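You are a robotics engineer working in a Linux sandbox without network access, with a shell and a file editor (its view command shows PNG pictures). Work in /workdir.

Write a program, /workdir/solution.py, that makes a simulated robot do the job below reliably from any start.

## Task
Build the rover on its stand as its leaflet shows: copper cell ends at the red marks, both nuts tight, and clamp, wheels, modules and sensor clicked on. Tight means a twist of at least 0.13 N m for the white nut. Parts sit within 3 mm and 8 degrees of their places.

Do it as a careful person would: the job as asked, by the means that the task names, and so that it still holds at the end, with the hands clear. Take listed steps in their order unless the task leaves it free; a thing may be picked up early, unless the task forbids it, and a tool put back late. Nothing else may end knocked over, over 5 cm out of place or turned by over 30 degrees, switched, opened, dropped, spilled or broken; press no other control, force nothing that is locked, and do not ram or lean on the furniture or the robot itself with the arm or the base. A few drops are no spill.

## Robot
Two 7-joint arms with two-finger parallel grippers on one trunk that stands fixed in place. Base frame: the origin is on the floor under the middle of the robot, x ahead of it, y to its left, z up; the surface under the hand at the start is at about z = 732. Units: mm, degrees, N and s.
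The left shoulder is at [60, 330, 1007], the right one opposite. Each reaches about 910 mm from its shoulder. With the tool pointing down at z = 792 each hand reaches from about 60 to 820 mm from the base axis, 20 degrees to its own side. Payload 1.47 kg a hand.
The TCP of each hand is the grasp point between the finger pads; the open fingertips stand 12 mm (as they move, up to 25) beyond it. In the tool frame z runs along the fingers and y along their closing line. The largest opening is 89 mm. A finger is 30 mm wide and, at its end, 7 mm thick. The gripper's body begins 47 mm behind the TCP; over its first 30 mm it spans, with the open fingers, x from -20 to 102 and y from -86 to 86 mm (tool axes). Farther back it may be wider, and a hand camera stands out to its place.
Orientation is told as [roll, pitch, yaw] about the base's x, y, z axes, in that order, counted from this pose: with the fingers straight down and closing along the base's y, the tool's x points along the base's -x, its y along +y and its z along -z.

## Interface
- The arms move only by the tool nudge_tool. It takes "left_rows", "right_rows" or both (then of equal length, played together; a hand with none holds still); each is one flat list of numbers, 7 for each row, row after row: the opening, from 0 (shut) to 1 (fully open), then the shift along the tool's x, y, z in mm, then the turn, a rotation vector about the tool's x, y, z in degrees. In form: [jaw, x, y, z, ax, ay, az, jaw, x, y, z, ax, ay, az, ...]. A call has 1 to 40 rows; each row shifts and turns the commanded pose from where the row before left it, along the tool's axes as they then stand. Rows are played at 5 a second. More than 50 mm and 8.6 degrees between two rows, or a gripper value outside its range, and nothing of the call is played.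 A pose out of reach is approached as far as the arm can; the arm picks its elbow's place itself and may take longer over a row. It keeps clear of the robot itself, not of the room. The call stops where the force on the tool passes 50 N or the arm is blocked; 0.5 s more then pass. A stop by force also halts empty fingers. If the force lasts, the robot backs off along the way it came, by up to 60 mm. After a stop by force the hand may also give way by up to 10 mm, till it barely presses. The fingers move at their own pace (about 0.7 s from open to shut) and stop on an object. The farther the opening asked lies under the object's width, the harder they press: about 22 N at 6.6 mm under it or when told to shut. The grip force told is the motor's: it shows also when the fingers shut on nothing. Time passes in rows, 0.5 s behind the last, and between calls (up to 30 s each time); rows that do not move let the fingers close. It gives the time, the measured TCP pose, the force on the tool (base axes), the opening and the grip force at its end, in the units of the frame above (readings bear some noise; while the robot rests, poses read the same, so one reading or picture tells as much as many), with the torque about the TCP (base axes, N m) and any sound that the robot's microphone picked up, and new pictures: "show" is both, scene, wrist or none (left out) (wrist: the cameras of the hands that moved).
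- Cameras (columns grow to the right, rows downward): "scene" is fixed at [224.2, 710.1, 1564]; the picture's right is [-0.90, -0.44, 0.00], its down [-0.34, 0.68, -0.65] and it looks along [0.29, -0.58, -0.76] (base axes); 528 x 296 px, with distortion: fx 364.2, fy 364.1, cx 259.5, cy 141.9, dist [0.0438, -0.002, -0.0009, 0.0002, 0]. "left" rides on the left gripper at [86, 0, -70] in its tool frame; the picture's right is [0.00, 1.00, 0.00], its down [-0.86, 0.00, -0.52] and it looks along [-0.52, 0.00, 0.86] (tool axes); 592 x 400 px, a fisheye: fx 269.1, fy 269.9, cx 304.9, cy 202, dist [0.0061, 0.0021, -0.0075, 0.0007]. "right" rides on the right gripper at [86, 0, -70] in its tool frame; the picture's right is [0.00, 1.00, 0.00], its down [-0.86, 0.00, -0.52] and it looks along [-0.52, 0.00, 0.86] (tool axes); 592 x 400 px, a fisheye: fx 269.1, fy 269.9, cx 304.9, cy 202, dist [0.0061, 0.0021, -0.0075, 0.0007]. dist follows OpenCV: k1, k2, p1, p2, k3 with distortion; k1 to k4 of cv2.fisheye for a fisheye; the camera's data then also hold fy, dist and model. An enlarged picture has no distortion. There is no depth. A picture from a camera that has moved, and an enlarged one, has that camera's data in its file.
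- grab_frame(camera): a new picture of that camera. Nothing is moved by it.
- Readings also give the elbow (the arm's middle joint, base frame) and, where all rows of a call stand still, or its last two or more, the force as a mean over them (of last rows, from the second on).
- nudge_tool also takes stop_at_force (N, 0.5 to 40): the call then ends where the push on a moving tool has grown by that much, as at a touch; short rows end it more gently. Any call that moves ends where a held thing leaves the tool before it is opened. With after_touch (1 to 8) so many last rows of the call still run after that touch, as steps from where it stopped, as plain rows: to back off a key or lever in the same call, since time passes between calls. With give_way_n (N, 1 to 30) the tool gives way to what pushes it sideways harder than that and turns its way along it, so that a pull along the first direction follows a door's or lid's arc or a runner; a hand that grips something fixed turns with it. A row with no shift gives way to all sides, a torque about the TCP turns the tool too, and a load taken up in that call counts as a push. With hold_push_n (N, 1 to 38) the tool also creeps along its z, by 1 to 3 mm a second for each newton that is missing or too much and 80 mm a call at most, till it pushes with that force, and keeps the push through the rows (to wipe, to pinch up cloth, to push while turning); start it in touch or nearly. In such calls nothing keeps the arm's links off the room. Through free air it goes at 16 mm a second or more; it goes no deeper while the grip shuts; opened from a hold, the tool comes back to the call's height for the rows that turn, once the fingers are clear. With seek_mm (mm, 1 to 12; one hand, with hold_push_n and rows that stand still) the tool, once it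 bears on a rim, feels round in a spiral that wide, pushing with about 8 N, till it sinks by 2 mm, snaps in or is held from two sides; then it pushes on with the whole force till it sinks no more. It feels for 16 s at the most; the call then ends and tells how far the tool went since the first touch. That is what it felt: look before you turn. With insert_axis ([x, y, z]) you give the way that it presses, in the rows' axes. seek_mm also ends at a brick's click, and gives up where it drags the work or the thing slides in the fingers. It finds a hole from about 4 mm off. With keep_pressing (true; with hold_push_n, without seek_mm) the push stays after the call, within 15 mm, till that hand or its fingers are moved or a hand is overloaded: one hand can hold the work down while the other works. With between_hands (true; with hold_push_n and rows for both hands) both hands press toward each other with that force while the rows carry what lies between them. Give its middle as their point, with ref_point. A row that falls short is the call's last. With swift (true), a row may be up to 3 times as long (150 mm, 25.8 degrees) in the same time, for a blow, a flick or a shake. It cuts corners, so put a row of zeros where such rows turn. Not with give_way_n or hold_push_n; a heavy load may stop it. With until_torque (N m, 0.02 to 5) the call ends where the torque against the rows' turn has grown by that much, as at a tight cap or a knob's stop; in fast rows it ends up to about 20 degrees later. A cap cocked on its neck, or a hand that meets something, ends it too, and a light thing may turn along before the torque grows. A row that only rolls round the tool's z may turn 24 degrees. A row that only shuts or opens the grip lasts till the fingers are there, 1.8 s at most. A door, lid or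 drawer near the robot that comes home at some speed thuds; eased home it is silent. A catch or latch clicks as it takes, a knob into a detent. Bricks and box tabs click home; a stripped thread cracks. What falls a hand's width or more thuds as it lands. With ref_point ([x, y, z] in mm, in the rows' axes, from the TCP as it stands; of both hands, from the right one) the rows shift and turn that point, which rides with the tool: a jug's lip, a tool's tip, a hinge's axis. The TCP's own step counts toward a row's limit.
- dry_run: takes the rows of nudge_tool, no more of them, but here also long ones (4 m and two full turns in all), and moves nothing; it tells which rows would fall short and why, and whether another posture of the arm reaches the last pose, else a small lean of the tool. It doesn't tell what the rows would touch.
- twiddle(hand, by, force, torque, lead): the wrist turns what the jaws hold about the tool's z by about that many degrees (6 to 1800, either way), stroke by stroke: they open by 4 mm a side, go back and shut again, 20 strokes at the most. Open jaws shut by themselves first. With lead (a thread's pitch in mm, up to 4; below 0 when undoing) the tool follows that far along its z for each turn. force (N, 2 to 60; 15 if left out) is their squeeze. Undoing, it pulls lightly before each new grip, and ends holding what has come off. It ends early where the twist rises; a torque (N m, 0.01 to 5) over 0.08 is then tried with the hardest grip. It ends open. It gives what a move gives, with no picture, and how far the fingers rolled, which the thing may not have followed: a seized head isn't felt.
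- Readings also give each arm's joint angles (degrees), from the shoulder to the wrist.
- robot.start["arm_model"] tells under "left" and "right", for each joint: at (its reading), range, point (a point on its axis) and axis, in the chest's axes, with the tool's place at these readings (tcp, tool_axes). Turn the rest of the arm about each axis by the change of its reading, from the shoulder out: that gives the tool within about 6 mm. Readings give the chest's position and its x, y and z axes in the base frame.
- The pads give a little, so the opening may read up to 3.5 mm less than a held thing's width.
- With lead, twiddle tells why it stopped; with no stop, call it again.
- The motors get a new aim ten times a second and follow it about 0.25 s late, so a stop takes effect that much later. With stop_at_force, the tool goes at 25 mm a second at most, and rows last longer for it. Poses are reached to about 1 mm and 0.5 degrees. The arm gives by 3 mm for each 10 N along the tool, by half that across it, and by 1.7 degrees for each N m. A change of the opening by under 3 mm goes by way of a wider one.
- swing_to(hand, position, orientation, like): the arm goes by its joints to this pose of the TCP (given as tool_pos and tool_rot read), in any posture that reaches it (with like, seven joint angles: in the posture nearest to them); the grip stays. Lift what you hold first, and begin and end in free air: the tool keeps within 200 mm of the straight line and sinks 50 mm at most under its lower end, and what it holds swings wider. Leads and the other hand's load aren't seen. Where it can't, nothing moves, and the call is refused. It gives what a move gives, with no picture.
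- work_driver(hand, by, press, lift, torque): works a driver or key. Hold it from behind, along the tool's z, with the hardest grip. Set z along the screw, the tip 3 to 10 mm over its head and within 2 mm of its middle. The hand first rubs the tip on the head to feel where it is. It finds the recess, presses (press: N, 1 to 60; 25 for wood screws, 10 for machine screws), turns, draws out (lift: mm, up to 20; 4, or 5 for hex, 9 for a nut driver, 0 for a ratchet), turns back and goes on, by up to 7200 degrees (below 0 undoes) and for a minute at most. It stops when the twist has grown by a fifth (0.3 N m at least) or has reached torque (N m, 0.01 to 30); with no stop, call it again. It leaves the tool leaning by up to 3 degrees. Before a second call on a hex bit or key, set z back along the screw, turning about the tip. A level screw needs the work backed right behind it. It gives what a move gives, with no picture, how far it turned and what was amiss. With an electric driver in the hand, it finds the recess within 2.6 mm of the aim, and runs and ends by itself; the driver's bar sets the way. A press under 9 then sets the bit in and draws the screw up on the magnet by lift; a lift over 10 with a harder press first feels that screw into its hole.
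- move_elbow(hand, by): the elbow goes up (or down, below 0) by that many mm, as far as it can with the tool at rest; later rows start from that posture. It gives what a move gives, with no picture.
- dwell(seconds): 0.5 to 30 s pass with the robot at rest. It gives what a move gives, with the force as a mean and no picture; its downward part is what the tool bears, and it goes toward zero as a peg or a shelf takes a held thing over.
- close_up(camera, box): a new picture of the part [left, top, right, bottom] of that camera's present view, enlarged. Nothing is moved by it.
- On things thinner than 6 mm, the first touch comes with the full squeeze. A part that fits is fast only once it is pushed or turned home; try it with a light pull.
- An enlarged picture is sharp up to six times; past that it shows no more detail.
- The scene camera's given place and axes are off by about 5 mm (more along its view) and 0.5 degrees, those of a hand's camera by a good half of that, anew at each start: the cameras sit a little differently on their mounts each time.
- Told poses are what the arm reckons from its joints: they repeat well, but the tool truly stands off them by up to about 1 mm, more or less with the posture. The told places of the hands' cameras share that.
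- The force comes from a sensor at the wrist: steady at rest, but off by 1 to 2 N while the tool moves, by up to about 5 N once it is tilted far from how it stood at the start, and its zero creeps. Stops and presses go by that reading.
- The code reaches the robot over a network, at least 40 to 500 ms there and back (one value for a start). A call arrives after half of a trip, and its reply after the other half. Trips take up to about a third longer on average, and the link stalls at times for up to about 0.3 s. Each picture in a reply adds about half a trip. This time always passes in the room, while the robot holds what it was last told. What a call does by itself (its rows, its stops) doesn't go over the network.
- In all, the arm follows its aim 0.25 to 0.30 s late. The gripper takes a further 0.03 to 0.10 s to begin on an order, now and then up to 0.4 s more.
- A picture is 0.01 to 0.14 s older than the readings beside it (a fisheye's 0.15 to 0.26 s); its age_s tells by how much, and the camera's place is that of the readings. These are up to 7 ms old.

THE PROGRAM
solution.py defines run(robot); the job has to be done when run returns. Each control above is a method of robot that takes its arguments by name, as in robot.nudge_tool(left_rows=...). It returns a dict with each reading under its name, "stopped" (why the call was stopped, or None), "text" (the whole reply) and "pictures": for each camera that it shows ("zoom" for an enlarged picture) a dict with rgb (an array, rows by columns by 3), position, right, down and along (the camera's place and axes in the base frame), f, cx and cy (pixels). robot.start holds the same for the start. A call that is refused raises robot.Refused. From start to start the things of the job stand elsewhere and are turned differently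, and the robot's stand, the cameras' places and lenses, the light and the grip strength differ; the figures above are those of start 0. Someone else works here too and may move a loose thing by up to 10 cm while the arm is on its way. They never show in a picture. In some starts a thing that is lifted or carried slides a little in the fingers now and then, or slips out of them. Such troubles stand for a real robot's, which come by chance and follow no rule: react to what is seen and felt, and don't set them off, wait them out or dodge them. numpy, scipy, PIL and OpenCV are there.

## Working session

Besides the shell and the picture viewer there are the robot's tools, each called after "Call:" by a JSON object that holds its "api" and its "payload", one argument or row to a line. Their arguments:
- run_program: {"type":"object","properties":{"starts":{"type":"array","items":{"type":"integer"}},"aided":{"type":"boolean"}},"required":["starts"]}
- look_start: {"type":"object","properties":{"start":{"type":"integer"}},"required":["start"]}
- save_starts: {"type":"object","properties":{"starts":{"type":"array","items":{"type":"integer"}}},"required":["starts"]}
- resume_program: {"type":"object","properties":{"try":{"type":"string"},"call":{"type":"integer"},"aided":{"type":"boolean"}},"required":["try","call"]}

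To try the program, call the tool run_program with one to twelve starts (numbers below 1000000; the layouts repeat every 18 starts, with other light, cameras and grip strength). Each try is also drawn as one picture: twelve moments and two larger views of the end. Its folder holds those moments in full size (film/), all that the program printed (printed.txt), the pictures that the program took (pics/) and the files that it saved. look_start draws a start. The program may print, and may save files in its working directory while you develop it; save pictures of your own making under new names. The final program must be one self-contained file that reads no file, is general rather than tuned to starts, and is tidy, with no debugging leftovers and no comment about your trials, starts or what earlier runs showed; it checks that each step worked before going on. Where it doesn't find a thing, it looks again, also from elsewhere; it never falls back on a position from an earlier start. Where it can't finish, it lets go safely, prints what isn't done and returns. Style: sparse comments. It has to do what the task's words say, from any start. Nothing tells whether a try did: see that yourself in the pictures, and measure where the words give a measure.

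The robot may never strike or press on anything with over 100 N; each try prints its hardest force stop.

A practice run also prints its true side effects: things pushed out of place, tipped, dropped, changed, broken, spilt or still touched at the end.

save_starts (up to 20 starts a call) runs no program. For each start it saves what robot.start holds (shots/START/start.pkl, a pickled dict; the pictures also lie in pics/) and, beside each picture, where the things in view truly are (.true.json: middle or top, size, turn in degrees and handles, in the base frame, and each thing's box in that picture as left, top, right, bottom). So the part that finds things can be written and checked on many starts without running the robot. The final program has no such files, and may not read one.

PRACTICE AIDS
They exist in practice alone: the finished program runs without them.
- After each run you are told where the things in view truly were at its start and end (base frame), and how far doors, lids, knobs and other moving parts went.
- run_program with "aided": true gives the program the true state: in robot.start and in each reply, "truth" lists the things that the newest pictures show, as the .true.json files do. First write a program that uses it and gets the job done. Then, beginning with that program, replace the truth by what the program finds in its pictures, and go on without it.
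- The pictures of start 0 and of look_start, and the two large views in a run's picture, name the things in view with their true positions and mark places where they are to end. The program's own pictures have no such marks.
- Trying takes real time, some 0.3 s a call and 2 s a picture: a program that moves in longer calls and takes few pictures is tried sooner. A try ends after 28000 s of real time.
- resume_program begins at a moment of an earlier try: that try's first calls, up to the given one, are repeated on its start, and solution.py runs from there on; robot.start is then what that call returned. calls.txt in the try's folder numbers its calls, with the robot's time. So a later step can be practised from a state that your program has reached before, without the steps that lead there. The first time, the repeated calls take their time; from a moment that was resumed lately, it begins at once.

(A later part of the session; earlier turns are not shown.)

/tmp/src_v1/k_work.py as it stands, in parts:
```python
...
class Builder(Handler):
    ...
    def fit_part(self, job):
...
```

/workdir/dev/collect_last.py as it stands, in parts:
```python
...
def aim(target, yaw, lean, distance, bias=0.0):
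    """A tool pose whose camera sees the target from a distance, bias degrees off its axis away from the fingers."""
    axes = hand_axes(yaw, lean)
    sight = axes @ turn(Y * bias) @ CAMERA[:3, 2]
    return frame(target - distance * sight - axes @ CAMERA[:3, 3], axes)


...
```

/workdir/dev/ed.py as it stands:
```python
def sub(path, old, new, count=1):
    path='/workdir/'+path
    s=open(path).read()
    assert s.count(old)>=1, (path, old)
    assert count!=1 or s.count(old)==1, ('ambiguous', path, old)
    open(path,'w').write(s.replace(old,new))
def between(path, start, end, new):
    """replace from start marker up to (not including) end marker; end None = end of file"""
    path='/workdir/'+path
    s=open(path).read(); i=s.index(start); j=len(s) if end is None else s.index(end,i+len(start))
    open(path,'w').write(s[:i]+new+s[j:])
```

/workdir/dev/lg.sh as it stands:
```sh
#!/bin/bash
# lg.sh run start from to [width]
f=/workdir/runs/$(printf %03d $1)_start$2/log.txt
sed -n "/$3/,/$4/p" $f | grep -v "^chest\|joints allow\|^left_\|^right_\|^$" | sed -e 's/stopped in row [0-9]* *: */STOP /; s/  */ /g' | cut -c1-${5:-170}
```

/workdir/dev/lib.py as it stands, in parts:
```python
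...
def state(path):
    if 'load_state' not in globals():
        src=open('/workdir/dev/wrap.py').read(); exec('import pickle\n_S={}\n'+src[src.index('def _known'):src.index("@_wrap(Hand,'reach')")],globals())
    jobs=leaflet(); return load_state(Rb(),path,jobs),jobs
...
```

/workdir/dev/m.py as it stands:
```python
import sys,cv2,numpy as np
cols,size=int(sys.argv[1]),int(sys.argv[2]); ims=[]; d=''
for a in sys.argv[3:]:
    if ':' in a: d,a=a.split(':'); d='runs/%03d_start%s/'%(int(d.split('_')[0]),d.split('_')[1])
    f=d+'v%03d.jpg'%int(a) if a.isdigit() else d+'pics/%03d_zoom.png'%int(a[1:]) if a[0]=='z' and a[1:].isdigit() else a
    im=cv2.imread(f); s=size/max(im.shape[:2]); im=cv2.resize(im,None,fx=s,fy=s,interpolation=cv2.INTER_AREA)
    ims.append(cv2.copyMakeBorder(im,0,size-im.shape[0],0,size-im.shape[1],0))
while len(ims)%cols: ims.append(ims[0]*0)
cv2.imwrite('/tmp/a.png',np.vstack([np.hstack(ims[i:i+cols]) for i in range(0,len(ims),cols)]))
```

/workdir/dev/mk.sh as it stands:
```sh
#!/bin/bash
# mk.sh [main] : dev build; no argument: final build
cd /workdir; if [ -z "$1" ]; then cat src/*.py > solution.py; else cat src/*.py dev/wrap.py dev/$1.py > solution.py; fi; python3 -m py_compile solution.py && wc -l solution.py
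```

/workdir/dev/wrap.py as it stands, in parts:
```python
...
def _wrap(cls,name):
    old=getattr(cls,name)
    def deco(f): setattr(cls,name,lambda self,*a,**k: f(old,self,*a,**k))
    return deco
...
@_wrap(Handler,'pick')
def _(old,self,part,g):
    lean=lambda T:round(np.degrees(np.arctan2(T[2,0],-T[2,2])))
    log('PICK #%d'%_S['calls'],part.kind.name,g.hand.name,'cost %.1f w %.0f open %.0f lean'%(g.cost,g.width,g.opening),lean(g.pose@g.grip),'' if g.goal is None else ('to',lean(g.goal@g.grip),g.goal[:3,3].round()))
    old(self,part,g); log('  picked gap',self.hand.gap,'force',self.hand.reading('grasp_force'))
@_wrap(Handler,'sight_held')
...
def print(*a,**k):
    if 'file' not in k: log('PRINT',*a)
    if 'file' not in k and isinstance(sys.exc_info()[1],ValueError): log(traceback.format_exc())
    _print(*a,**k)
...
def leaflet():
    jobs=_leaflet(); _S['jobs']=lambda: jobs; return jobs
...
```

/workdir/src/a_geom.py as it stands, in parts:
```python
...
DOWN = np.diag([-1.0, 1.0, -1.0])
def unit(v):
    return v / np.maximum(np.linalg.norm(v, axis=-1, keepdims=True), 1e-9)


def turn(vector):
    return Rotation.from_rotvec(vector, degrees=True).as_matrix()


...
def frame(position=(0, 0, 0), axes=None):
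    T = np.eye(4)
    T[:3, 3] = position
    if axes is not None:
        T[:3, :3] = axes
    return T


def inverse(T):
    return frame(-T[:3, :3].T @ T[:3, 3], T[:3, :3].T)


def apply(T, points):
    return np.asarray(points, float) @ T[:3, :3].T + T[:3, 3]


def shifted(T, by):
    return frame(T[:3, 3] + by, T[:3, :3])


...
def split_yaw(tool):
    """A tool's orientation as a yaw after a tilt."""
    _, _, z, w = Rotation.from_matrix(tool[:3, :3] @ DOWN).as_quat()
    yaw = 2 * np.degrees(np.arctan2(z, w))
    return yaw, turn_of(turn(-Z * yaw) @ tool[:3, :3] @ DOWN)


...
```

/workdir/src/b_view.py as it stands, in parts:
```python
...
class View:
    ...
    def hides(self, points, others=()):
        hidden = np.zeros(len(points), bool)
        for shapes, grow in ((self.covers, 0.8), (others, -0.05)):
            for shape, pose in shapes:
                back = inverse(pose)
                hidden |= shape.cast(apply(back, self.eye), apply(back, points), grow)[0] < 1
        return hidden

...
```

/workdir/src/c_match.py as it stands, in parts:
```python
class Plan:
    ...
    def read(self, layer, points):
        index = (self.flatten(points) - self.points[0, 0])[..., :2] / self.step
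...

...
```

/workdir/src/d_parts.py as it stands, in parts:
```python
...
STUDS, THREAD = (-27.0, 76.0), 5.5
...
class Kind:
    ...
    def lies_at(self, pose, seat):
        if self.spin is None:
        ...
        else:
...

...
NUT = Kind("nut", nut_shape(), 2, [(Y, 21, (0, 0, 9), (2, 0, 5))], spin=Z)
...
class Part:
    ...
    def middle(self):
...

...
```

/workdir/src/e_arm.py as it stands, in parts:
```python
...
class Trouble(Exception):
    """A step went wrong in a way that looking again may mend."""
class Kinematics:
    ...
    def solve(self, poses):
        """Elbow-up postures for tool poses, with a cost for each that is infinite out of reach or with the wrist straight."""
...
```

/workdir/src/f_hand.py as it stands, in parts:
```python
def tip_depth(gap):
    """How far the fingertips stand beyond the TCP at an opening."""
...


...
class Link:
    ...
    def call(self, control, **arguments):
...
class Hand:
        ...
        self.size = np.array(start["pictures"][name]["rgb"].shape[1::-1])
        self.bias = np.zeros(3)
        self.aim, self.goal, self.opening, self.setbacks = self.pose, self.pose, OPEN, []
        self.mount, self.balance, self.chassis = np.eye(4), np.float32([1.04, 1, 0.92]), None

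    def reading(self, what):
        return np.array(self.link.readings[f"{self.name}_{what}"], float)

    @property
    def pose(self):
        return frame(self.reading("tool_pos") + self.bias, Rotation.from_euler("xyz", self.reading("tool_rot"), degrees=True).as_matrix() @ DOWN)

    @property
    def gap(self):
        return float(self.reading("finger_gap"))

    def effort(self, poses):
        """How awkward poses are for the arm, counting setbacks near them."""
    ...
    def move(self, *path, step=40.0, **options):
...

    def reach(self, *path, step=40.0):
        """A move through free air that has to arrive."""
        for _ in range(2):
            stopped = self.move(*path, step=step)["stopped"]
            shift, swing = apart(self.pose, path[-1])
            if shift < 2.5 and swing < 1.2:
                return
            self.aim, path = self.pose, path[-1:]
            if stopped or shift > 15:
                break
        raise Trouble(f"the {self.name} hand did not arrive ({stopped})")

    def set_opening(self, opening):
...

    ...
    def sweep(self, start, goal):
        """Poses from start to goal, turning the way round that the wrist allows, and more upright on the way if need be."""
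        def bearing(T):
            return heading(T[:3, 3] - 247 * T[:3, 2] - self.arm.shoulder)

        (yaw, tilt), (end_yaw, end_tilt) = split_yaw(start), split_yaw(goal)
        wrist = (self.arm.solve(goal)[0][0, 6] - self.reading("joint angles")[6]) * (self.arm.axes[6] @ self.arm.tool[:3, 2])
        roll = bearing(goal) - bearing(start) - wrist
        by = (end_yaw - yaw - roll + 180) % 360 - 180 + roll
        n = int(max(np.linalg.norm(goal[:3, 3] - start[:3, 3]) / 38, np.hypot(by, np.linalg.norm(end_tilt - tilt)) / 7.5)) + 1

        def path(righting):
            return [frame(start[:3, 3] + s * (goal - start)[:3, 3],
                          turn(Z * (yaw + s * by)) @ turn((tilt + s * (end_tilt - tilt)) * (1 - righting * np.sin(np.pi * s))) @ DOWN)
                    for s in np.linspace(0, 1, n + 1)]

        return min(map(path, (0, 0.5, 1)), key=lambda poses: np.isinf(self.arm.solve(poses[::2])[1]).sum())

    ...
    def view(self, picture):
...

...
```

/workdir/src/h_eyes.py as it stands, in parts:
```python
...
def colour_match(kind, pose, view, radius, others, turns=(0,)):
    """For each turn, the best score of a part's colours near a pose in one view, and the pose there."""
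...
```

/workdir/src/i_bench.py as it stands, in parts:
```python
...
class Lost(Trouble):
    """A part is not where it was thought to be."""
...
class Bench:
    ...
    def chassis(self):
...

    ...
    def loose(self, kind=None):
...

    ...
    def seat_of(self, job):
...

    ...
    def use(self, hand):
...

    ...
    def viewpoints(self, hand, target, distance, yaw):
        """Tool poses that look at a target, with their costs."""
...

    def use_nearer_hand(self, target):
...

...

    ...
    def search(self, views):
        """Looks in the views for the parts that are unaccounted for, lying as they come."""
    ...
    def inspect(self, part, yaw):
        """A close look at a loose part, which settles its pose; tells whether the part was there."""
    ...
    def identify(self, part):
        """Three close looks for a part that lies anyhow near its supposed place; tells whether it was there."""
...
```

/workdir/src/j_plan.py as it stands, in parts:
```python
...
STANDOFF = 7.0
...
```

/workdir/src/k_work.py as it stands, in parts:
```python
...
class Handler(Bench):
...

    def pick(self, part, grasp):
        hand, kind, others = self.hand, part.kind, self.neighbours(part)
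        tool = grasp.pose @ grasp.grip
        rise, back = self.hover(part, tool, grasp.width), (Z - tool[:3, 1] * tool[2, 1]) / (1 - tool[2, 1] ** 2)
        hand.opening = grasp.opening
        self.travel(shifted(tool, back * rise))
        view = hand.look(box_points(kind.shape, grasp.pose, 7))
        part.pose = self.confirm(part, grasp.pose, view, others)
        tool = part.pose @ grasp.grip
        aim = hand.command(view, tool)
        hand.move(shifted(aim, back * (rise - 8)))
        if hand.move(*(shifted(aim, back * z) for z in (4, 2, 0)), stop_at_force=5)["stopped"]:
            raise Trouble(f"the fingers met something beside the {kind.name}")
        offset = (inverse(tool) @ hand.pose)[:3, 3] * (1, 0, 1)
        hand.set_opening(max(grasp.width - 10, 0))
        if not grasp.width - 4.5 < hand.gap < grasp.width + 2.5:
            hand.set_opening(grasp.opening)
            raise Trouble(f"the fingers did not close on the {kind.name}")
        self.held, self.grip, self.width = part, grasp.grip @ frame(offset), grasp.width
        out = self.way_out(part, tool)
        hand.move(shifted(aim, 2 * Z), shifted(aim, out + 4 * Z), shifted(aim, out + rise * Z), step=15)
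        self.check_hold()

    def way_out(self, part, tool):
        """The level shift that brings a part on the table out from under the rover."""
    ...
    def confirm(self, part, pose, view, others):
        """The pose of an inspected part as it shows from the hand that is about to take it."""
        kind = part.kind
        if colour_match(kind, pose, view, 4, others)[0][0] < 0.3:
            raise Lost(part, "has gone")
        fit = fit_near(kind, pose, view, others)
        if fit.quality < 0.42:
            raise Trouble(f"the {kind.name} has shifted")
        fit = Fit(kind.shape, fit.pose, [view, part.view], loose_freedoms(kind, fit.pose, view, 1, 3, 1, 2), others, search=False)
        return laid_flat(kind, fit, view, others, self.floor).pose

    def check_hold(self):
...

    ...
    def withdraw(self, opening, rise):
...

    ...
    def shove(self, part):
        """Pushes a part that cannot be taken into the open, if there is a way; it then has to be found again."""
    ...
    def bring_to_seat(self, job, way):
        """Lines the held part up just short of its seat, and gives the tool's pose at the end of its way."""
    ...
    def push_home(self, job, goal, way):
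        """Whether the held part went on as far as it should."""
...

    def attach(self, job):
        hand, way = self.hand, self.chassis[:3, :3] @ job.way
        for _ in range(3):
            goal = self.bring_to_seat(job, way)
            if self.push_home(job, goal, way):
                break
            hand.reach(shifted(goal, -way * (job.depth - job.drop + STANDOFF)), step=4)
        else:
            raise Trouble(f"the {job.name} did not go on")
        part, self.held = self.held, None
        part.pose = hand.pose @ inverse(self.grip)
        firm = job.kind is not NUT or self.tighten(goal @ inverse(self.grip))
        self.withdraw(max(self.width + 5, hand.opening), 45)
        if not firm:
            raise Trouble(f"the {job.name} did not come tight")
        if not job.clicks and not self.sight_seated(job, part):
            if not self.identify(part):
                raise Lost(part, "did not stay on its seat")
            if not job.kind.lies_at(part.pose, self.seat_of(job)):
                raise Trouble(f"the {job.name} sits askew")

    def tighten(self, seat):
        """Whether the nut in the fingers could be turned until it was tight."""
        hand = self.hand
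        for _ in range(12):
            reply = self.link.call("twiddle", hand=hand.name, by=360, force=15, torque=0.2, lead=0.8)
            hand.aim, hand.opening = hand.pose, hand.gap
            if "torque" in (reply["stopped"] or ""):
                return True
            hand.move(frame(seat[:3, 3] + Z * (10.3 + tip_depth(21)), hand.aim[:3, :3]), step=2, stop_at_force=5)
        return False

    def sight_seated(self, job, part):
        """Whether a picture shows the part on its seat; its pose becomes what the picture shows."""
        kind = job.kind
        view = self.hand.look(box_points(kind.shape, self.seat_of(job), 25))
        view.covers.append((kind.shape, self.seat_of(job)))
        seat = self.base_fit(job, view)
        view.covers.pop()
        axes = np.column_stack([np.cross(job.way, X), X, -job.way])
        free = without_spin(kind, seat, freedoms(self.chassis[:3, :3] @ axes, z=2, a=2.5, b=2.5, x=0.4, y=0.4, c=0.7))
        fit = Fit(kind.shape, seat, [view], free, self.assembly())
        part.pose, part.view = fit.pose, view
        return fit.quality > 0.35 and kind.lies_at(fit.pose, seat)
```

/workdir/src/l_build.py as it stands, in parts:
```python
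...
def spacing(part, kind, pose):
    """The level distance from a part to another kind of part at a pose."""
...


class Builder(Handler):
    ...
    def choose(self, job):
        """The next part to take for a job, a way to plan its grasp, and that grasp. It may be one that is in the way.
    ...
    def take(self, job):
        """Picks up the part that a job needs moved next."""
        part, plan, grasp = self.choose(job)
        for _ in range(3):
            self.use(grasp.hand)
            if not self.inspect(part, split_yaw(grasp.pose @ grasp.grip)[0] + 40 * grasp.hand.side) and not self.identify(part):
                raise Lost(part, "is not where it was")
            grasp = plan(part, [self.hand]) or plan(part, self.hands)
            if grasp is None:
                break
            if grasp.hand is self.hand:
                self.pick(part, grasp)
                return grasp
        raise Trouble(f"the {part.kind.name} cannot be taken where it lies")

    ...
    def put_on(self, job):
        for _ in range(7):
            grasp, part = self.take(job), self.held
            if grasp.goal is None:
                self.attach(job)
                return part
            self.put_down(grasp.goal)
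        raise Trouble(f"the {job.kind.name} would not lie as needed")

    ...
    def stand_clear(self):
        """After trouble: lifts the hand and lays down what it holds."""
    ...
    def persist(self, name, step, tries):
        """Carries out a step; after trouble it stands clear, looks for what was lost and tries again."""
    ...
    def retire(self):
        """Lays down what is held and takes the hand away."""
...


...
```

View /tmp/a.png

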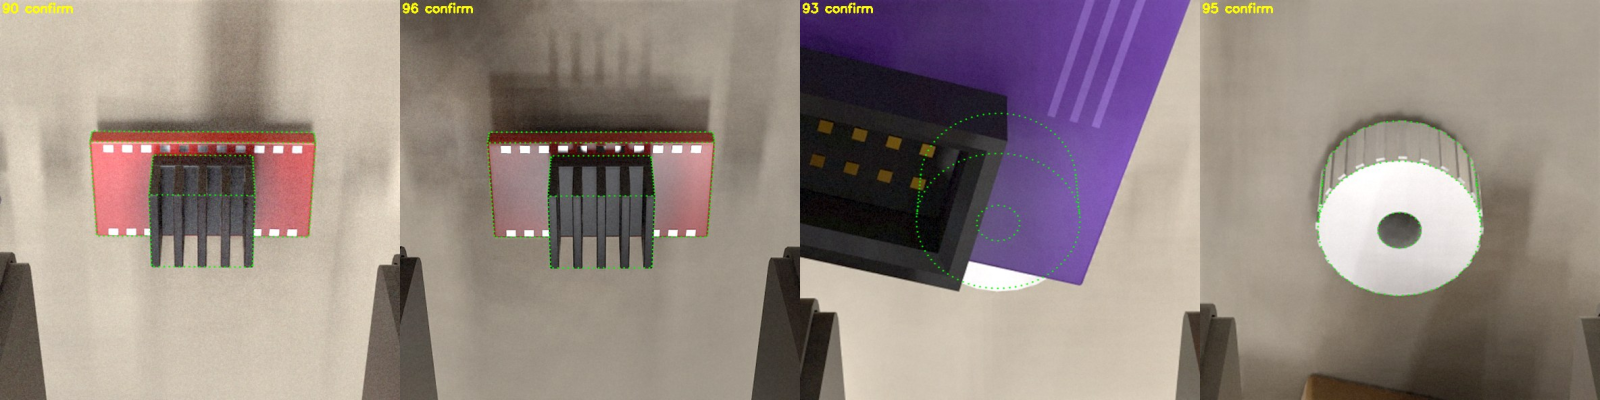

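```bash
cd /workdir && cat > /tmp/e.py <<'EOF'
exec(open('/workdir/dev/ed.py').read())
# --- nuts
between('src/k_work.py','    def attach(self, job):','    def sight_seated(','''    def insert(self, job):
        """Puts the held part on its seat, and gives that seat as it was last seen."""
        way = self.chassis[:3, :3] @ job.way
        for _ in range(3):
            goal = self.bring_to_seat(job, way)
            if self.push_home(job, goal, way):
                return goal @ inverse(self.grip)
            self.hand.reach(shifted(goal, -way * (job.depth - job.drop + STANDOFF)), step=4)
        raise Trouble(f"the {job.name} did not go on")

    def on_stud(self, job, part):
        """Whether the part is a nut that stands on the job's stud. Its thread may have caught, so it must not be lifted."""
        offset = apply(inverse(self.seat_of(job)), part.pose[:3, 3])
        return part.kind is job.kind is NUT and part.pose[2, 2] > 0.98 and np.hypot(*offset[:2]) < 2.5 and -2 < offset[2] < THREAD + 2

    def attach(self, job):
        hand, part = self.hand, self.held
        seat = frame(np.r_[part.middle[:2], self.seat_of(job)[2, 3]]) if self.on_stud(job, part) else self.insert(job)
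        part.pose, self.held = hand.pose @ inverse(self.grip), None
        firm = job.kind is not NUT or self.tighten(seat)
        self.withdraw(max(self.width + 5, hand.opening), 45)
        if not firm:
            raise Trouble(f"the {job.name} did not come tight")
        if not job.clicks and not self.sight_seated(job, part):
            if not self.identify(part):
                raise Lost(part, "did not stay on its seat")
            if not job.kind.lies_at(part.pose, self.seat_of(job)):
                raise Trouble(f"the {job.name} sits askew")

    def tighten(self, seat):
        """Whether the nut in the fingers could be turned until it was tight.

        Between turns the fingertips go as low on the nut as the deck's sockets allow."""
        hand, low = self.hand, seat[:3, 3] + Z * (9.3 + tip_depth(self.width))
        for _ in range(12):
            lead = 0.8 if hand.pose[2, 3] > low[2] + 2 else 0.2
            stopped = self.link.call("twiddle", hand=hand.name, by=360, force=15, torque=0.2, lead=lead)["stopped"]
            hand.aim, hand.opening = hand.pose, self.width + 10.5
            if "torque" in (stopped or ""):
                return True
            if hand.gap < self.width + 4:
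                hand.set_opening(hand.opening)
            hand.move(frame(low, hand.aim[:3, :3]), step=2, stop_at_force=5)
        return False

''')
sub('src/k_work.py','''        self.held, self.grip, self.width = part, grasp.grip @ frame(offset), grasp.width
        out = self.way_out(part, tool)
        hand.move(shifted(aim, 2 * Z), shifted(aim, out + 4 * Z), shifted(aim, out + rise * Z), step=15)
        self.check_hold()
''','''        self.held, self.grip, self.width = part, grasp.grip @ frame(offset), grasp.width
        if not self.on_stud(job, part):
            out = self.way_out(part, tool)
            hand.move(shifted(aim, 2 * Z), shifted(aim, out + 4 * Z), shifted(aim, out + rise * Z), step=15)
            self.check_hold()
''')
sub('src/k_work.py','def pick(self, part, grasp):','def pick(self, job, part, grasp):')
sub('src/l_build.py','self.pick(part, grasp)','self.pick(job, part, grasp)')
sub('src/l_build.py','''            if grasp.goal is None:
                self.attach(job)''','''            if grasp.goal is None or self.on_stud(job, part):
                self.attach(job)''')
sub('dev/wrap.py','def _(old,self,part,g):','def _(old,self,job,part,g):')
sub('dev/wrap.py','old(self,part,g);','old(self,job,part,g);')
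# --- hidden at the last look
sub('src/k_work.py','''        kind = part.kind
        if colour_match(''','''        kind = part.kind
        if view.hides(apply(pose, kind.points), others).mean() > 0.7:
            return pose
        if colour_match(''')
# --- neighbours
sub('src/l_build.py','''        part, plan, grasp = self.choose(job)
        for _ in range(3):
            self.use(grasp.hand)
''','''        part, plan, grasp = self.choose(job)
        self.use(grasp.hand)
        for other in self.loose():
            if other is not part and other.view is None and spacing(other, part.kind, part.pose) < 30:
                with suppress(Trouble):
                    self.inspect(other, split_yaw(self.hand.aim)[0])
        for _ in range(3):
            self.use(grasp.hand)
''')
# --- paths
between('src/f_hand.py','        def path(righting):','    @property\n    def contorted','''        inward = unit((self.arm.shoulder - (start + goal)[:3, 3] / 2) * (1, 1, 0))
        best = None
        for retreat, righting in itertools.product((0, 60, 130, -70), (0, 0.5, 1)):
            path = [frame(start[:3, 3] + s * (goal - start)[:3, 3] + inward * retreat * np.sin(np.pi * s),
                          turn(Z * (yaw + s * by)) @ turn((tilt + s * (end_tilt - tilt)) * (1 - righting * np.sin(np.pi * s))) @ DOWN)
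                    for s in np.linspace(0, 1, max(n, abs(retreat) // 12) + 1)]
            missed = np.isinf(self.arm.solve(path[1:])[1][:-1]).sum()
            if best is None or missed < best[0]:
                best = missed, path
            if not missed:
                break
        return best[1]

''')
sub('src/f_hand.py','and more upright on the way if need be."""','and more upright or drawn in on the way if need be."""')
sub('src/f_hand.py','''        """A move through free air that has to arrive."""
        for _ in range(2):
''','''        """A move through free air that has to arrive."""
        start = self.aim
        for _ in range(2):
''')
sub('src/f_hand.py','''                break
        raise Trouble(f"the {self.name} hand did not arrive ({stopped})")''','''                break
        self.setbacks.append(start)
        raise Trouble(f"the {self.name} hand did not arrive ({stopped or 'out of reach'})")''')
EOF
python3 /tmp/e.py && sed -n '/def sweep/,/def contorted/p' src/f_hand.py && ls runs/018_start51/state* && cat > dev/t28.py <<'EOF'
exec(open('/workdir/dev/lib.py').read())
b,jobs=state('/workdir/runs/018_start51/state_88.gz')
job=jobs[1]; part,plan,grasp=b.choose(job); h=grasp.hand
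poses,cost=b.viewpoints(h,part.middle,150+0.6*part.kind.radius,split_yaw(grasp.pose@grasp.grip)[0]+40*h.side)
print(np.sort(cost)[:8])
tool=grasp.pose@grasp.grip; goal=shifted(tool,Z*45)
for k in np.argsort(cost)[:6]:
    s=poses[k]; q=h.arm.solve(s)[0][0]; b.link.readings['left_joint angles']=q
    t=time.time(); p=h.sweep(s,goal); qs,c=h.arm.solve(p)
    print(s[:3,3],q[6],'n',len(p),'inf',np.isinf(c).sum(),'max',c.max(),'mid',p[len(p)//2][:3,3],'%.2fs'%(time.time()-t), np.abs(np.diff(qs,axis=0)).max(0))
EOF
python3 dev/t28.py
```

```text
    def sweep(self, start, goal):
        """Poses from start to goal, turning the way round that the wrist allows, and more upright or drawn in on the way if need be."""
        def bearing(T):
            return heading(T[:3, 3] - 247 * T[:3, 2] - self.arm.shoulder)

        (yaw, tilt), (end_yaw, end_tilt) = split_yaw(start), split_yaw(goal)
        wrist = (self.arm.solve(goal)[0][0, 6] - self.reading("joint angles")[6]) * (self.arm.axes[6] @ self.arm.tool[:3, 2])
        roll = bearing(goal) - bearing(start) - wrist
        by = (end_yaw - yaw - roll + 180) % 360 - 180 + roll
        n = int(max(np.linalg.norm(goal[:3, 3] - start[:3, 3]) / 38, np.hypot(by, np.linalg.norm(end_tilt - tilt)) / 7.5)) + 1

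        inward = unit((self.arm.shoulder - (start + goal)[:3, 3] / 2) * (1, 1, 0))
        best = None
        for retreat, righting in itertools.product((0, 60, 130, -70), (0, 0.5, 1)):
            path = [frame(start[:3, 3] + s * (goal - start)[:3, 3] + inward * retreat * np.sin(np.pi * s),
                          turn(Z * (yaw + s * by)) @ turn((tilt + s * (end_tilt - tilt)) * (1 - righting * np.sin(np.pi * s))) @ DOWN)
                    for s in np.linspace(0, 1, max(n, abs(retreat) // 12) + 1)]
            missed = np.isinf(self.arm.solve(path[1:])[1][:-1]).sum()
            if best is None or missed < best[0]:
                best = missed, path
            if not missed:
                break
        return best[1]

    @property
    def contorted(self):
runs/018_start51/state_57.gz
runs/018_start51/state_88.gz
[1.51 1.59 1.61 1.81 1.82 2.15 2.27 2.7 ]
[769.65 193.93 824.67] 138.13006548157648 n 43 inf 0 max 1.374112839897676 mid [712.53 198.41 814.31] 0.13s [1.4  0.75 1.31 1.98 1.82 3.42 9.24]
[763.84 175.74 824.67] -151.59694583080878 n 3 inf 0 max 1.374112839897674 mid [768.44 177.45 814.31] 0.03s [0.28 1.39 0.61 5.89 0.65 8.63 4.79]
[768.37 166.96 824.67] -118.96091456740973 n 7 inf 0 max 1.374112839897674 mid [770.7  173.06 814.31] 0.03s [1.23 2.21 0.96 5.18 1.38 4.92 8.16]
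[769.88 183.83 825.91] -7.0551591389640285 n 23 inf 0 max 1.374112839897674 mid [712.73 193.76 814.93] 0.08s [1.26 0.68 1.11 1.05 1.67 3.29 8.93]
[773.59 189.6  825.91] -41.41380728691139 n 19 inf 0 max 1.374112839897674 mid [714.53 196.38 814.93] 0.08s [1.13 0.93 0.97 1.56 1.55 3.42 8.69]
[769.56 176.99 825.91] 28.051699080160937 n 27 inf 0 max 1.374112839897674 mid [712.62 190.61 814.93] 0.09s [1.36 1.39 1.2  2.31 1.75 3.29 9.09]
```

```bash
cd /workdir && python3 - <<'EOF'
exec(open('/workdir/dev/ed.py').read())
sub('src/k_work.py','hand.aim, hand.opening = hand.pose, self.width + 10.5','hand.aim, hand.opening = hand.pose, hand.gap')
sub('src/k_work.py','hand.set_opening(hand.opening)\n            hand.move(frame(low','hand.set_opening(self.width + 11)\n            hand.move(frame(low')
sub('src/f_hand.py','''/ 7.5)) + 1

        inward = unit((self.arm.shoulder - (start + goal)[:3, 3] / 2) * (1, 1, 0))
        best = None
''','''/ 7.5)) + 1
        inward, best = unit((self.arm.shoulder - (start + goal)[:3, 3] / 2) * (1, 1, 0)), None
''')
EOF
cat > dev/main4.py <<'EOF'
VERBOSE=False
# practice only: breaks the tightening off, and has a part shoved
_T={'n':0}
@_wrap(Handler,'tighten')
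def _(old,self,seat):
    _T['n']+=1
    if _T['n'] not in (1,3): return old(self,seat)
    call=self.link.call; c=[0]
    class Off(Exception): pass
    def counted(control,**k):
        if control=='twiddle':
            c[0]+=1
            if c[0]>(2 if _T['n']==1 else 6): raise Off
        return call(control,**k)
    self.link.call=counted
    try: return old(self,seat)
    except Off: return False
    finally: del self.link.call
def main(robot):
    b,jobs=Builder(robot),leaflet()
    b.persist('survey',b.survey,4)
    for job in jobs:
        if job.name not in ('left motor','right motor','deck','rear nut','front nut','driver','sensor'): continue
        once=[job.name in ('driver','sensor')]
        def step():
            if once[0]:
                once[0]=False; p=b.loose(job.kind)[0]; b.use_nearer_hand(p.middle); b.inspect(p,b.hand.side*150); b.shove(p)
            b.fit_part(job)
        try: b.persist(job.name,step,4)
        except (Trouble,ValueError) as t:
            print('GAVE UP',job.name,t)
            with suppress(Trouble): b.stand_clear()
            b.lost=[]
    b.retire(); print('t',_S['t'],'calls',_S['calls'],'cpu %.0f'%time.process_time())
EOF
dev/mk.sh main4
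```

```text
2386 solution.py
```

Call:
{"api": "run_program", "payload": {
  "starts": [51,40,53]
}}

```text
start 51: the program ran to its end; ended at 1091 s after 354 calls; force stops 0; side effects: none; picture: runs/019_start51/film.png
truly, at the start (base frame, mm): gear motor middle [779.0, 176.0, 749.0], turned 92.0 degrees; gear motor middle [705.0, 260.0, 749.0], turned 48.0 degrees; battery holder middle [539.0, 109.0, 739.0], turned -162.0 degrees; dry cell middle [458.0, -5.0, 739.0], turned 161.0 degrees; dry cell middle [521.0, -17.0, 744.0], turned -90.0 degrees; dry cell middle [476.0, -69.0, 739.0], turned -115.0 degrees; dry cell middle [610.0, -164.0, 739.0], turned -19.0 degrees; deck board middle [775.0, -12.0, 745.0], turned -94.0 degrees; motor clamp middle [459.0, 198.0, 736.0], turned 179.0 degrees; rover wheel middle [520.0, 284.0, 740.0], turned -25.0 degrees; rover wheel middle [562.0, 198.0, 740.0], turned 78.0 degrees; white nut middle [568.0, -107.0, 739.0], turned 86.0 degrees; white nut middle [517.0, -180.0, 739.0], turned 95.0 degrees; driver module middle [625.0, -108.0, 742.0], turned 86.0 degrees; controller module middle [741.0, -183.0, 739.0], turned 94.0 degrees; range sensor middle [724.0, -143.0, 746.0], turned -97.0 degrees
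truly, at the end (base frame, mm): gear motor middle [609.0, 101.0, 769.0], turned -89.0 degrees; gear motor middle [691.0, 101.0, 769.0], turned -89.0 degrees; battery holder middle [539.0, 109.0, 739.0], turned -162.0 degrees; dry cell middle [521.0, -17.0, 744.0], turned -90.0 degrees; dry cell middle [476.0, -69.0, 739.0], turned -115.0 degrees; dry cell middle [610.0, -164.0, 739.0], turned -19.0 degrees; deck board middle [651.0, 13.0, 787.0], turned -90.0 degrees; motor clamp middle [459.0, 198.0, 736.0], turned 179.0 degrees; rover wheel middle [520.0, 284.0, 740.0], turned -25.0 degrees; rover wheel middle [562.0, 198.0, 740.0], turned 78.0 degrees; white nut middle [650.0, 77.0, 792.0], turned 40.0 degrees; white nut middle [652.0, -26.0, 792.0], turned 121.0 degrees; driver module middle [650.0, 43.0, 797.0], turned 90.0 degrees; controller module middle [741.0, -183.0, 739.0], turned 94.0 degrees; range sensor middle [651.0, -55.0, 800.0], turned -90.0 degrees; gel tub middle [498.0, -295.0, 749.0], turned -90.0 degrees
rear nut: the rear nut did not come tight
front nut: the front nut did not come tight
driver: the driver had to be pushed clear
sensor: the sensor had to be pushed clear
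t 1091.0 calls 354 cpu 118

start 40: the program ran to its end; ended at 1030 s after 349 calls; force stops 0; side effects: none; picture: runs/019_start40/film.png
truly, at the start (base frame, mm): gear motor middle [610.0, 262.0, 749.0], turned -118.0 degrees; gear motor middle [583.0, 182.0, 749.0], turned -32.0 degrees; battery holder middle [427.0, 103.0, 739.0], turned -2.0 degrees; dry cell middle [340.0, 58.0, 739.0], turned -170.0 degrees; dry cell middle [398.0, -14.0, 743.0], turned -76.0 degrees; dry cell middle [371.0, -53.0, 744.0], turned -90.0 degrees; dry cell middle [424.0, -224.0, 739.0], turned -104.0 degrees; deck board middle [623.0, 53.0, 747.0], turned -79.0 degrees; motor clamp middle [343.0, 178.0, 736.0], turned -26.0 degrees; rover wheel middle [401.0, 275.0, 740.0], turned -154.0 degrees; rover wheel middle [525.0, 272.0, 740.0], turned 45.0 degrees; white nut middle [486.0, -129.0, 739.0], turned -111.0 degrees; white nut middle [415.0, -131.0, 739.0], turned -95.0 degrees; driver module middle [599.0, -77.0, 742.0], turned 99.0 degrees; controller module middle [642.0, -171.0, 739.0], turned -29.0 degrees; range sensor middle [464.0, -90.0, 746.0], turned 85.0 degrees
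truly, at the end (base frame, mm): gear motor middle [459.0, 101.0, 769.0], turned -89.0 degrees; gear motor middle [541.0, 102.0, 769.0], turned -89.0 degrees; battery holder middle [427.0, 103.0, 739.0], turned -2.0 degrees; dry cell middle [340.0, 58.0, 739.0], turned -170.0 degrees; dry cell middle [398.0, -14.0, 743.0], turned -76.0 degrees; dry cell middle [371.0, -53.0, 744.0], turned -90.0 degrees; dry cell middle [424.0, -224.0, 739.0], turned -104.0 degrees; deck board middle [501.0, 13.0, 787.0], turned -90.0 degrees; motor clamp middle [343.0, 178.0, 736.0], turned -26.0 degrees; rover wheel middle [401.0, 275.0, 740.0], turned -154.0 degrees; rover wheel middle [525.0, 272.0, 740.0], turned 45.0 degrees; white nut middle [500.0, 77.0, 792.0], turned -161.0 degrees; white nut middle [502.0, -26.0, 792.0], turned -68.0 degrees; driver module middle [501.0, 43.0, 797.0], turned -90.0 degrees; controller module middle [642.0, -171.0, 739.0], turned -29.0 degrees; range sensor middle [502.0, -55.0, 800.0], turned -90.0 degrees
rear nut: the rear nut did not come tight
front nut: the front nut did not come tight
driver: the driver had to be pushed clear
driver: the driver cannot be taken as it seems to lie
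sensor: the sensor had to be pushed clear
t 1029.8 calls 349 cpu 122

start 53: the program ran to its end; ended at 1053 s after 337 calls; force stops 0; side effects: none; picture: runs/019_start53/film.png
truly, at the start (base frame, mm): gear motor middle [600.0, 69.0, 749.0], turned 37.0 degrees; gear motor middle [574.0, 148.0, 749.0], turned -73.0 degrees; battery holder middle [348.0, 27.0, 739.0], turned -83.0 degrees; dry cell middle [391.0, -56.0, 743.0], turned 131.0 degrees; dry cell middle [309.0, -173.0, 739.0], turned -46.0 degrees; dry cell middle [371.0, -153.0, 744.0], turned -90.0 degrees; dry cell middle [371.0, -193.0, 744.0], turned -90.0 degrees; deck board middle [616.0, -150.0, 743.0], turned -80.0 degrees; motor clamp middle [455.0, 109.0, 736.0], turned 109.0 degrees; rover wheel middle [398.0, 190.0, 740.0], turned 150.0 degrees; rover wheel middle [500.0, 178.0, 740.0], turned 5.0 degrees; white nut middle [343.0, -312.0, 739.0], turned 151.0 degrees; white nut middle [488.0, -294.0, 739.0], turned -101.0 degrees; driver module middle [431.0, -216.0, 742.0], turned 91.0 degrees; controller module middle [576.0, -274.0, 739.0], turned -1.0 degrees; range sensor middle [487.0, -213.0, 746.0], turned -80.0 degrees
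truly, at the end (base frame, mm): gear motor middle [460.0, 0.0, 769.0], turned -89.0 degrees; gear motor middle [541.0, 1.0, 769.0], turned -89.0 degrees; battery holder middle [348.0, 27.0, 739.0], turned -83.0 degrees; dry cell middle [391.0, -56.0, 743.0], turned 131.0 degrees; dry cell middle [309.0, -173.0, 739.0], turned -46.0 degrees; dry cell middle [371.0, -153.0, 744.0], turned -90.0 degrees; dry cell middle [371.0, -193.0, 744.0], turned -90.0 degrees; deck board middle [502.0, -88.0, 787.0], turned -89.0 degrees; motor clamp middle [455.0, 109.0, 736.0], turned 109.0 degrees; rover wheel middle [398.0, 190.0, 740.0], turned 150.0 degrees; rover wheel middle [500.0, 178.0, 740.0], turned 5.0 degrees; white nut middle [502.0, -126.0, 792.0], turned 74.0 degrees; white nut middle [501.0, -23.0, 792.0], turned -176.0 degrees; driver module middle [501.0, -58.0, 797.0], turned 91.0 degrees; controller module middle [576.0, -274.0, 739.0], turned -1.0 degrees; range sensor middle [503.0, -156.0, 800.0], turned -89.0 degrees
rear nut: the rear nut did not come tight
front nut: the front nut did not come tight
driver: the driver had to be pushed clear
sensor: the sensor had to be pushed clear
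t 1052.7 calls 337 cpu 72
```

```bash
cd /workdir; dev/lg.sh 19 40 "===== front nut" "===== sensor" 170 | grep -v "^ *[0-9.]* \(confirm\|held\|base\|lined\)"; grep -h "twidd" runs/019_start*/log.txt | python3 -c "
import sys,re,numpy as np
z=[];
for l in sys.stdin:
    z.append((float(re.search(r'\[([^\]]+)\]',l).group(1).split()[2]),re.search(r'lead=(\S+)',l).group(1),'T' if 'torque asked' in l else 'N' if 'nothing' in l else ''))
print(' '.join('%.1f/%s%s'%t for t in z))"; grep -h "hold_=4" runs/019_start*/log.txt | cut -c1-60; grep -h -A4 "SHOVE" runs/019_start5*/log.txt | cut -c1-150
```

```text
 568.8 ===== front nut #219 cpu 58 rss 338
 572.3 inspect nut [ 415.16 -130.14 739.49] up [ 0. -0. 1.] moved [0.7 0. ] [0.91, 0.9] v045
 572.3 PICK #221 nut left cost 0.5 w 21 open 34 lean 0 
 582.0 #225 nudge stop_=5 [ 415.3 -131.2 765.9] F [-0.3 0. 0. ] gap 34.0 | 
 584.9 picked gap 20.8 force 24.8
 591.9 #231 nudge stop_=5 [502.1 -26.2 823.3] F [-0.4 -0.1 0.4] gap 20.8 | STOP asked
 591.9 PUSHED [ 0.35 0.08 4.82 -0.05 0. 0.43]
 610.1 #232 twidd hand=left by=360 force=15 torqu=0.2 lead=0.8 [502. -25.7 822.3] F [-0.4 -0.3 0.1] gap 32.0 | fingers rolled: 360.0 / strokes: 3
 611.4 #233 nudge stop_=5 [501.9 -25.9 819.1] F [-0.3 -0.2 0.1] gap 32.0 | 
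 639.5 #234 twidd hand=left by=360 force=15 torqu=0.2 lead=0.2 [501.8 -25.9 818.6] F [-0.5 -0.2 0. ] gap 32.0 | fingers rolled: 360.0 / strokes: 4
 640.5 #235 nudge stop_=5 [501.8 -25.9 818.7] F [-0.5 -0.2 0. ] gap 32.0 | 
 668.4 #236 twidd hand=left by=360 force=15 torqu=0.2 lead=0.2 [500.9 -25.4 818.4] F [-0.3 -0.4 -0.1] gap 31.6 | fingers rolled: 360.0 / strokes: 4
 669.4 #237 nudge stop_=5 [502.9 -26.2 818.9] F [-0.4 -0.2 0. ] gap 31.6 | 
 696.5 #238 twidd hand=left by=360 force=15 torqu=0.2 lead=0.2 [501. -25.5 818.1] F [-0.5 -0.5 0. ] gap 31.6 | fingers rolled: 360.0 / strokes: 4
 697.5 #239 nudge stop_=5 [502.1 -25.3 819.2] F [-0.3 -0.3 -0.2] gap 31.6 | 
 725.6 #240 twidd hand=left by=360 force=15 torqu=0.2 lead=0.2 [501.2 -25.9 818.8] F [-0.2 -0.2 -0.2] gap 31.6 | fingers rolled: 360.0 / strokes: 4
 726.6 #241 nudge stop_=5 [502.1 -25.4 819.6] F [-0.3 -0.2 -0.3] gap 31.6 | 
 754.6 #242 twidd hand=left by=360 force=15 torqu=0.2 lead=0.2 [501.3 -25.1 819.9] F [-0.2 -0.4 0. ] gap 31.6 | fingers rolled: 360.0 / strokes: 4
 755.6 #243 nudge stop_=5 [501.4 -26.1 819. ] F [ 0. -0.2 0. ] gap 31.6 | 
 758.3 PRINT front nut: the front nut did not come tight
 767.6 inspect nut [500.94 -25.42 793.19] up [-0. -0.01 1. ] moved [4.4 0.5] [0.9, 0.91] v049
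 767.6 PICK #249 nut left cost 0.0 w 21 open 34 lean 0 
 773.7 #253 nudge stop_=5 [501.9 -25.5 819. ] F [-0.5 -0.4 0.1] gap 34.0 | 
 774.7 picked gap 20.4 force 23.7
 786.4 #255 twidd hand=left by=360 force=15 torqu=0.2 lead=0.2 [501.1 -25.6 819. ] F [-0.5 -0.2 0.1] gap 31.6 | fingers rolled: 10.0 / strokes: 2 / stopped: the twist at 
 789.1 SEATED front nut [-0.28 0.06 0.58 0.22 0.05 -0. ] [0.91] v052
 789.1 ===== driver #258 cpu 60 rss 338
 793.9 inspect driver [599.01 -76.62 742.63] up [ 0. -0. 1.] moved [0.5 6.3] [0.82, 0.81] v053
 793.9 SHOVE driver [599.01 -76.62 742.63] up [ 0. -0. 1.]
 800.4 #262 nudge stop_=4 [581.2 -47.3 757.4] F [-0.1 -0.1 0. ] gap 0.0 | 
 802.4 #263 nudge stop_=5 [592.3 -65.4 757.8] F [-0.2 -0.1 -0.2] gap 0.0 | STOP asked
 802.4 PRINT driver: the driver had to be pushed clear
 808.6 FIND driver v054 near [606.26 -89.01 742.63]
 820.8 IDENTIFY True driver [527. -9.43 745.96] up [-0.05 0.8 -0.6 ] top 790.5 q 0.51 10s truth None v057
 820.8 SHOVE driver [527. -9.43 745.96] up [-0.05 0.8 -0.6 ]
 820.8 PRINT driver: the driver cannot be taken as it seems to lie
 839.2 FIND driver v058 near [527. -9.43 745.96]
 851.4 IDENTIFY False driver [531.49 5.22 771.07] up [0. 0. 1.] top 790.5 q 0.00 7s truth None v061
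 872.9 IDENTIFY False driver [531.49 35.22 771.03] up [0. 0. 1.] top 790.5 q 0.00 6s truth None v064
 881.9 FIND driver v066 near [527. -9.43 745.96]
 897.0 IDENTIFY True driver [603.77 -86.77 743.12] up [ 0. -0. 1.] top 732.5 q 0.81 8s truth None v069
 909.6 inspect driver [603.31 -86.62 742.59] up [-0. -0. 1.] moved [0.7 0.2] [0.83, 0.82] v070
 909.6 PICK #299 driver left cost 0.3 w 36 open 49 lean 0 
 916.5 #303 nudge stop_=5 [603.6 -86.9 759.7] F [-0.1 -0.5 0.2] gap 48.8 | 
 919.6 picked gap 36.0 force 25.0
 931.7 #311 nudge stop_=5 [501.8 42.1 814.2] F [-1.1 0.4 2.7] gap 36.0 | heard: snap
 931.7 PUSHED [-0.54 0.62 0.44 -0.12 -0.27 -0.16]
 934.6 ===== sensor #313 cpu 98 rss 338
823.4/0.8 818.5/0.2 821.6/0.8 819.5/0.2 818.8/0.2 818.3/0.2 819.4/0.2T 822.3/0.8 818.6/0.2 818.4/0.2 818.1/0.2 818.8/0.2 819.9/0.2 819.0/0.2T 824.1/0.8 818.4/0.2 822.4/0.8 819.4/0.2 819.0/0.2 819.6/0.2 819.6/0.2T 823.0/0.8 820.6/0.2 821.2/0.2 820.7/0.2 819.3/0.2 820.4/0.2 820.0/0.2T 822.2/0.8 818.5/0.2 821.7/0.8 819.2/0.2 819.0/0.2 819.3/0.2 818.2/0.2T 822.7/0.8 818.9/0.2 818.7/0.2 820.4/0.2 819.0/0.2 818.5/0.2 818.6/0.2T
  36.2    #21 nudge hold_=4 [503.6  26.4 782.5] F [-1.3 -1.5
  83.7    #48 nudge hold_=4 [503.1  23.3 782.4] F [-1.6  1.1
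  40.0    #21 nudge hold_=4 [649.2  23.8 782.3] F [-1.5 -0.7
  97.4    #48 nudge hold_=4 [652.2  25.1 782.2] F [-0.7  1.3
  39.8    #21 nudge hold_=4 [497.6 -75.4 782.2] F [-1.   0.8
  93.3    #48 nudge hold_=4 [500.4 -75.8 781.6] F [-1.1  2.4
 815.1 SHOVE driver [ 624.23 -108.02  742.32] up [-0. -0.  1.]
 822.2    #251 nudge stop_=4 [ 587.1 -107.6  759.9] F [-0.7 -0.1 -0.4] gap 0.0 | 
 825.3    #252 nudge stop_=5 [ 624.  -107.8  758.9] F [-0.8 -0.3 -0.3] gap 0.0 | stopped in row 12 :   asked
 825.3 PRINT driver: the driver had to be pushed clear
 833.1 FIND driver v050 near [ 649.87 -107.83  742.32]
--
 893.4 SHOVE sensor [ 722.65 -143.09  746.18] up [ 0. -0.  1.]
 902.1    #283 nudge stop_=4 [ 698.3 -168.6  766.7] F [-0.8 -0.2 -0.3] gap 0.0 | 
 905.3    #284 nudge stop_=5 [ 728.  -139.1  766.3] F [-0.8 -0.1 -0.4] gap 0.0 | 
 905.3 PRINT sensor: the sensor had to be pushed clear
 911.6 FIND sensor v060 near [ 743.56 -122.34  746.18]
--
 765.3 SHOVE driver [ 430.87 -216.16  742.07] up [-0. -0.  1.]
 774.2    #231 nudge stop_=4 [ 439.1 -186.2  762.9] F [0.6 0.1 0. ] gap 0.0 | 
 777.0    #232 nudge stop_=5 [ 430.3 -219.5  763.3] F [0.7 0.2 0.2] gap 0.0 | 
 777.0 PRINT driver: the driver had to be pushed clear
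 785.8 FIND driver v043 near [ 424.57 -240.28  742.07]
--
 850.4 SHOVE sensor [ 487.5  -213.08  745.95] up [ 0. -0.  1.]
 860.3    #265 nudge stop_=4 [ 452.  -193.3  766.1] F [0.1 0.  0.4] gap 0.0 | 
 863.5    #266 nudge stop_=5 [ 488.2 -214.3  766.1] F [0.2 0.5 0.5] gap 0.0 | 
 863.5 PRINT sensor: the sensor had to be pushed clear
 872.9 FIND sensor v053 near [ 512.43 -227.49  745.95]
```

```bash
cd /workdir && dev/lg.sh 19 51 "===== front nut" "===== driver" 130 | grep "nudge\|twidd\|lined\|PICK"; grep bearings runs/019_start51/log.txt; cat dev/t24.py; python3 dev/m.py 4 400 19_40:54 55 56 57
```

```text
 594.0 PICK #210 nut right cost 0.0 w 21 open 34 lean 0 
 601.4 #214 nudge stop_=5 [ 516.4 -180.1 765.8] F [-0.5 -0.1 -0.5] gap 33.6 | 
 611.6 lined [ 0.09 0. 0.98 0.17 -0.23 -0.22] 1 goal [651.55 -25.87 829.37]
 614.2 #220 nudge stop_=5 [652.2 -26.4 823.1] F [-0.7 -0.3 -0.1] gap 20.9 | STOP asked
 633.1 #221 twidd hand=right by=360 force=15 torqu=0.2 lead=0.8 [651.8 -26.7 823. ] F [-0.6 -0.1 -0.8] gap 31.6 | fingers rolled: 
 634.5 #222 nudge stop_=5 [651.5 -25.8 820. ] F [-0.6 -0.1 -0.5] gap 31.6 | 
 660.6 #223 twidd hand=right by=360 force=15 torqu=0.2 lead=0.2 [651.3 -25.7 820.6] F [-0.6 0.2 -0.7] gap 31.6 | fingers rolled: 3
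 661.8 #224 nudge stop_=5 [651.3 -25.7 820.6] F [-0.5 0.2 -0.8] gap 31.6 | 
 688.0 #225 twidd hand=right by=360 force=15 torqu=0.2 lead=0.2 [650.6 -26.4 821.2] F [-0.4 0.1 -0.6] gap 31.6 | fingers rolled: 3
 689.4 #226 nudge stop_=5 [651.6 -26. 820.3] F [-0.7 0. -0.7] gap 31.6 | 
 716.2 #227 twidd hand=right by=360 force=15 torqu=0.2 lead=0.2 [651.7 -26.2 820.7] F [-0.7 0.2 -0.6] gap 31.6 | fingers rolled: 3
 717.4 #228 nudge stop_=5 [651.7 -26.2 820.8] F [-0.7 0.2 -0.6] gap 31.6 | 
 744.0 #229 twidd hand=right by=360 force=15 torqu=0.2 lead=0.2 [651.8 -26. 819.3] F [-0.8 0. -0.4] gap 31.6 | fingers rolled: 360
 745.1 #230 nudge stop_=5 [651.6 -25.8 820.6] F [-0.5 0. -0.7] gap 31.6 | 
 772.0 #231 twidd hand=right by=360 force=15 torqu=0.2 lead=0.2 [651.3 -26.2 820.4] F [-0.5 0.1 -0.5] gap 31.6 | fingers rolled: 3
 773.2 #232 nudge stop_=5 [652.5 -25.5 819.6] F [-0.7 0. -0.6] gap 31.6 | 
 784.4 PICK #238 nut right cost 0.0 w 21 open 34 lean 1 
 792.2 #242 nudge stop_=5 [652. -24.8 819.8] F [-0.5 -0.3 -0.3] gap 33.6 | 
 807.3 #244 twidd hand=right by=360 force=15 torqu=0.2 lead=0.2 [650.2 -24.6 820. ] F [-0.7 0. -0.5] gap 31.6 | fingers rolled: 37
  42.5 bearings right mount [-0.27 -0.09 -2.15  0.12 -0.   -0.24] chassis [650.14  50.21 758.18] [ -0.15   0.13 -90.04] [1.05 1.   0.9 ]
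 100.0 bearings left mount [ 0.3   0.43 -0.01  0.07  0.13  0.06] chassis [652.05  51.7  758.78] [ -0.1    0.07 -89.82] [1.03 1.   0.9 ]
exec(open('/workdir/dev/lib.py').read())
import re
# offline: suspects on stored FIND views
def near_state(d,t):
    log=open(d+'/log.txt').read(); calls=[(float(a),int(b)) for a,b in re.findall(r'([\d.]+) ===== .*? #(\d+)',log)]
    return state(d+'/state_%d.gz'%[c for tt,c in calls if tt<=t][-1])[0]
for d in sys.argv[1:]:
    d='runs/'+d; lines=[l for l in open(d+'/log.txt') if 'FIND' in l or 'IDENTIFY' in l]
    for i,l in enumerate(lines[:40]):
        if 'FIND' not in l: continue
        n=int(re.search(r'v(\d+)',l)[1]); v,kind,_,others=kept(d+'/v%03d.pkl'%n); b=near_state(d,float(l.split()[0]))
        true=next((np.array(re.search(r'\[(.*?)\]',x)[1].split(),float) for x in lines[i:] if 'IDENTIFY True' in x),None)
        b.things=lambda without=None: others; b.ruled_out=[]
        t=time.time(); s=list(itertools.islice(b.suspects(kind,[v],true+(60,40,0)),4))
        print(d,kind.name,n,true,[(tuple(x.round().tolist()),int(np.linalg.norm(x-true))) for x in s],'%.1f'%(time.time()-t))
```

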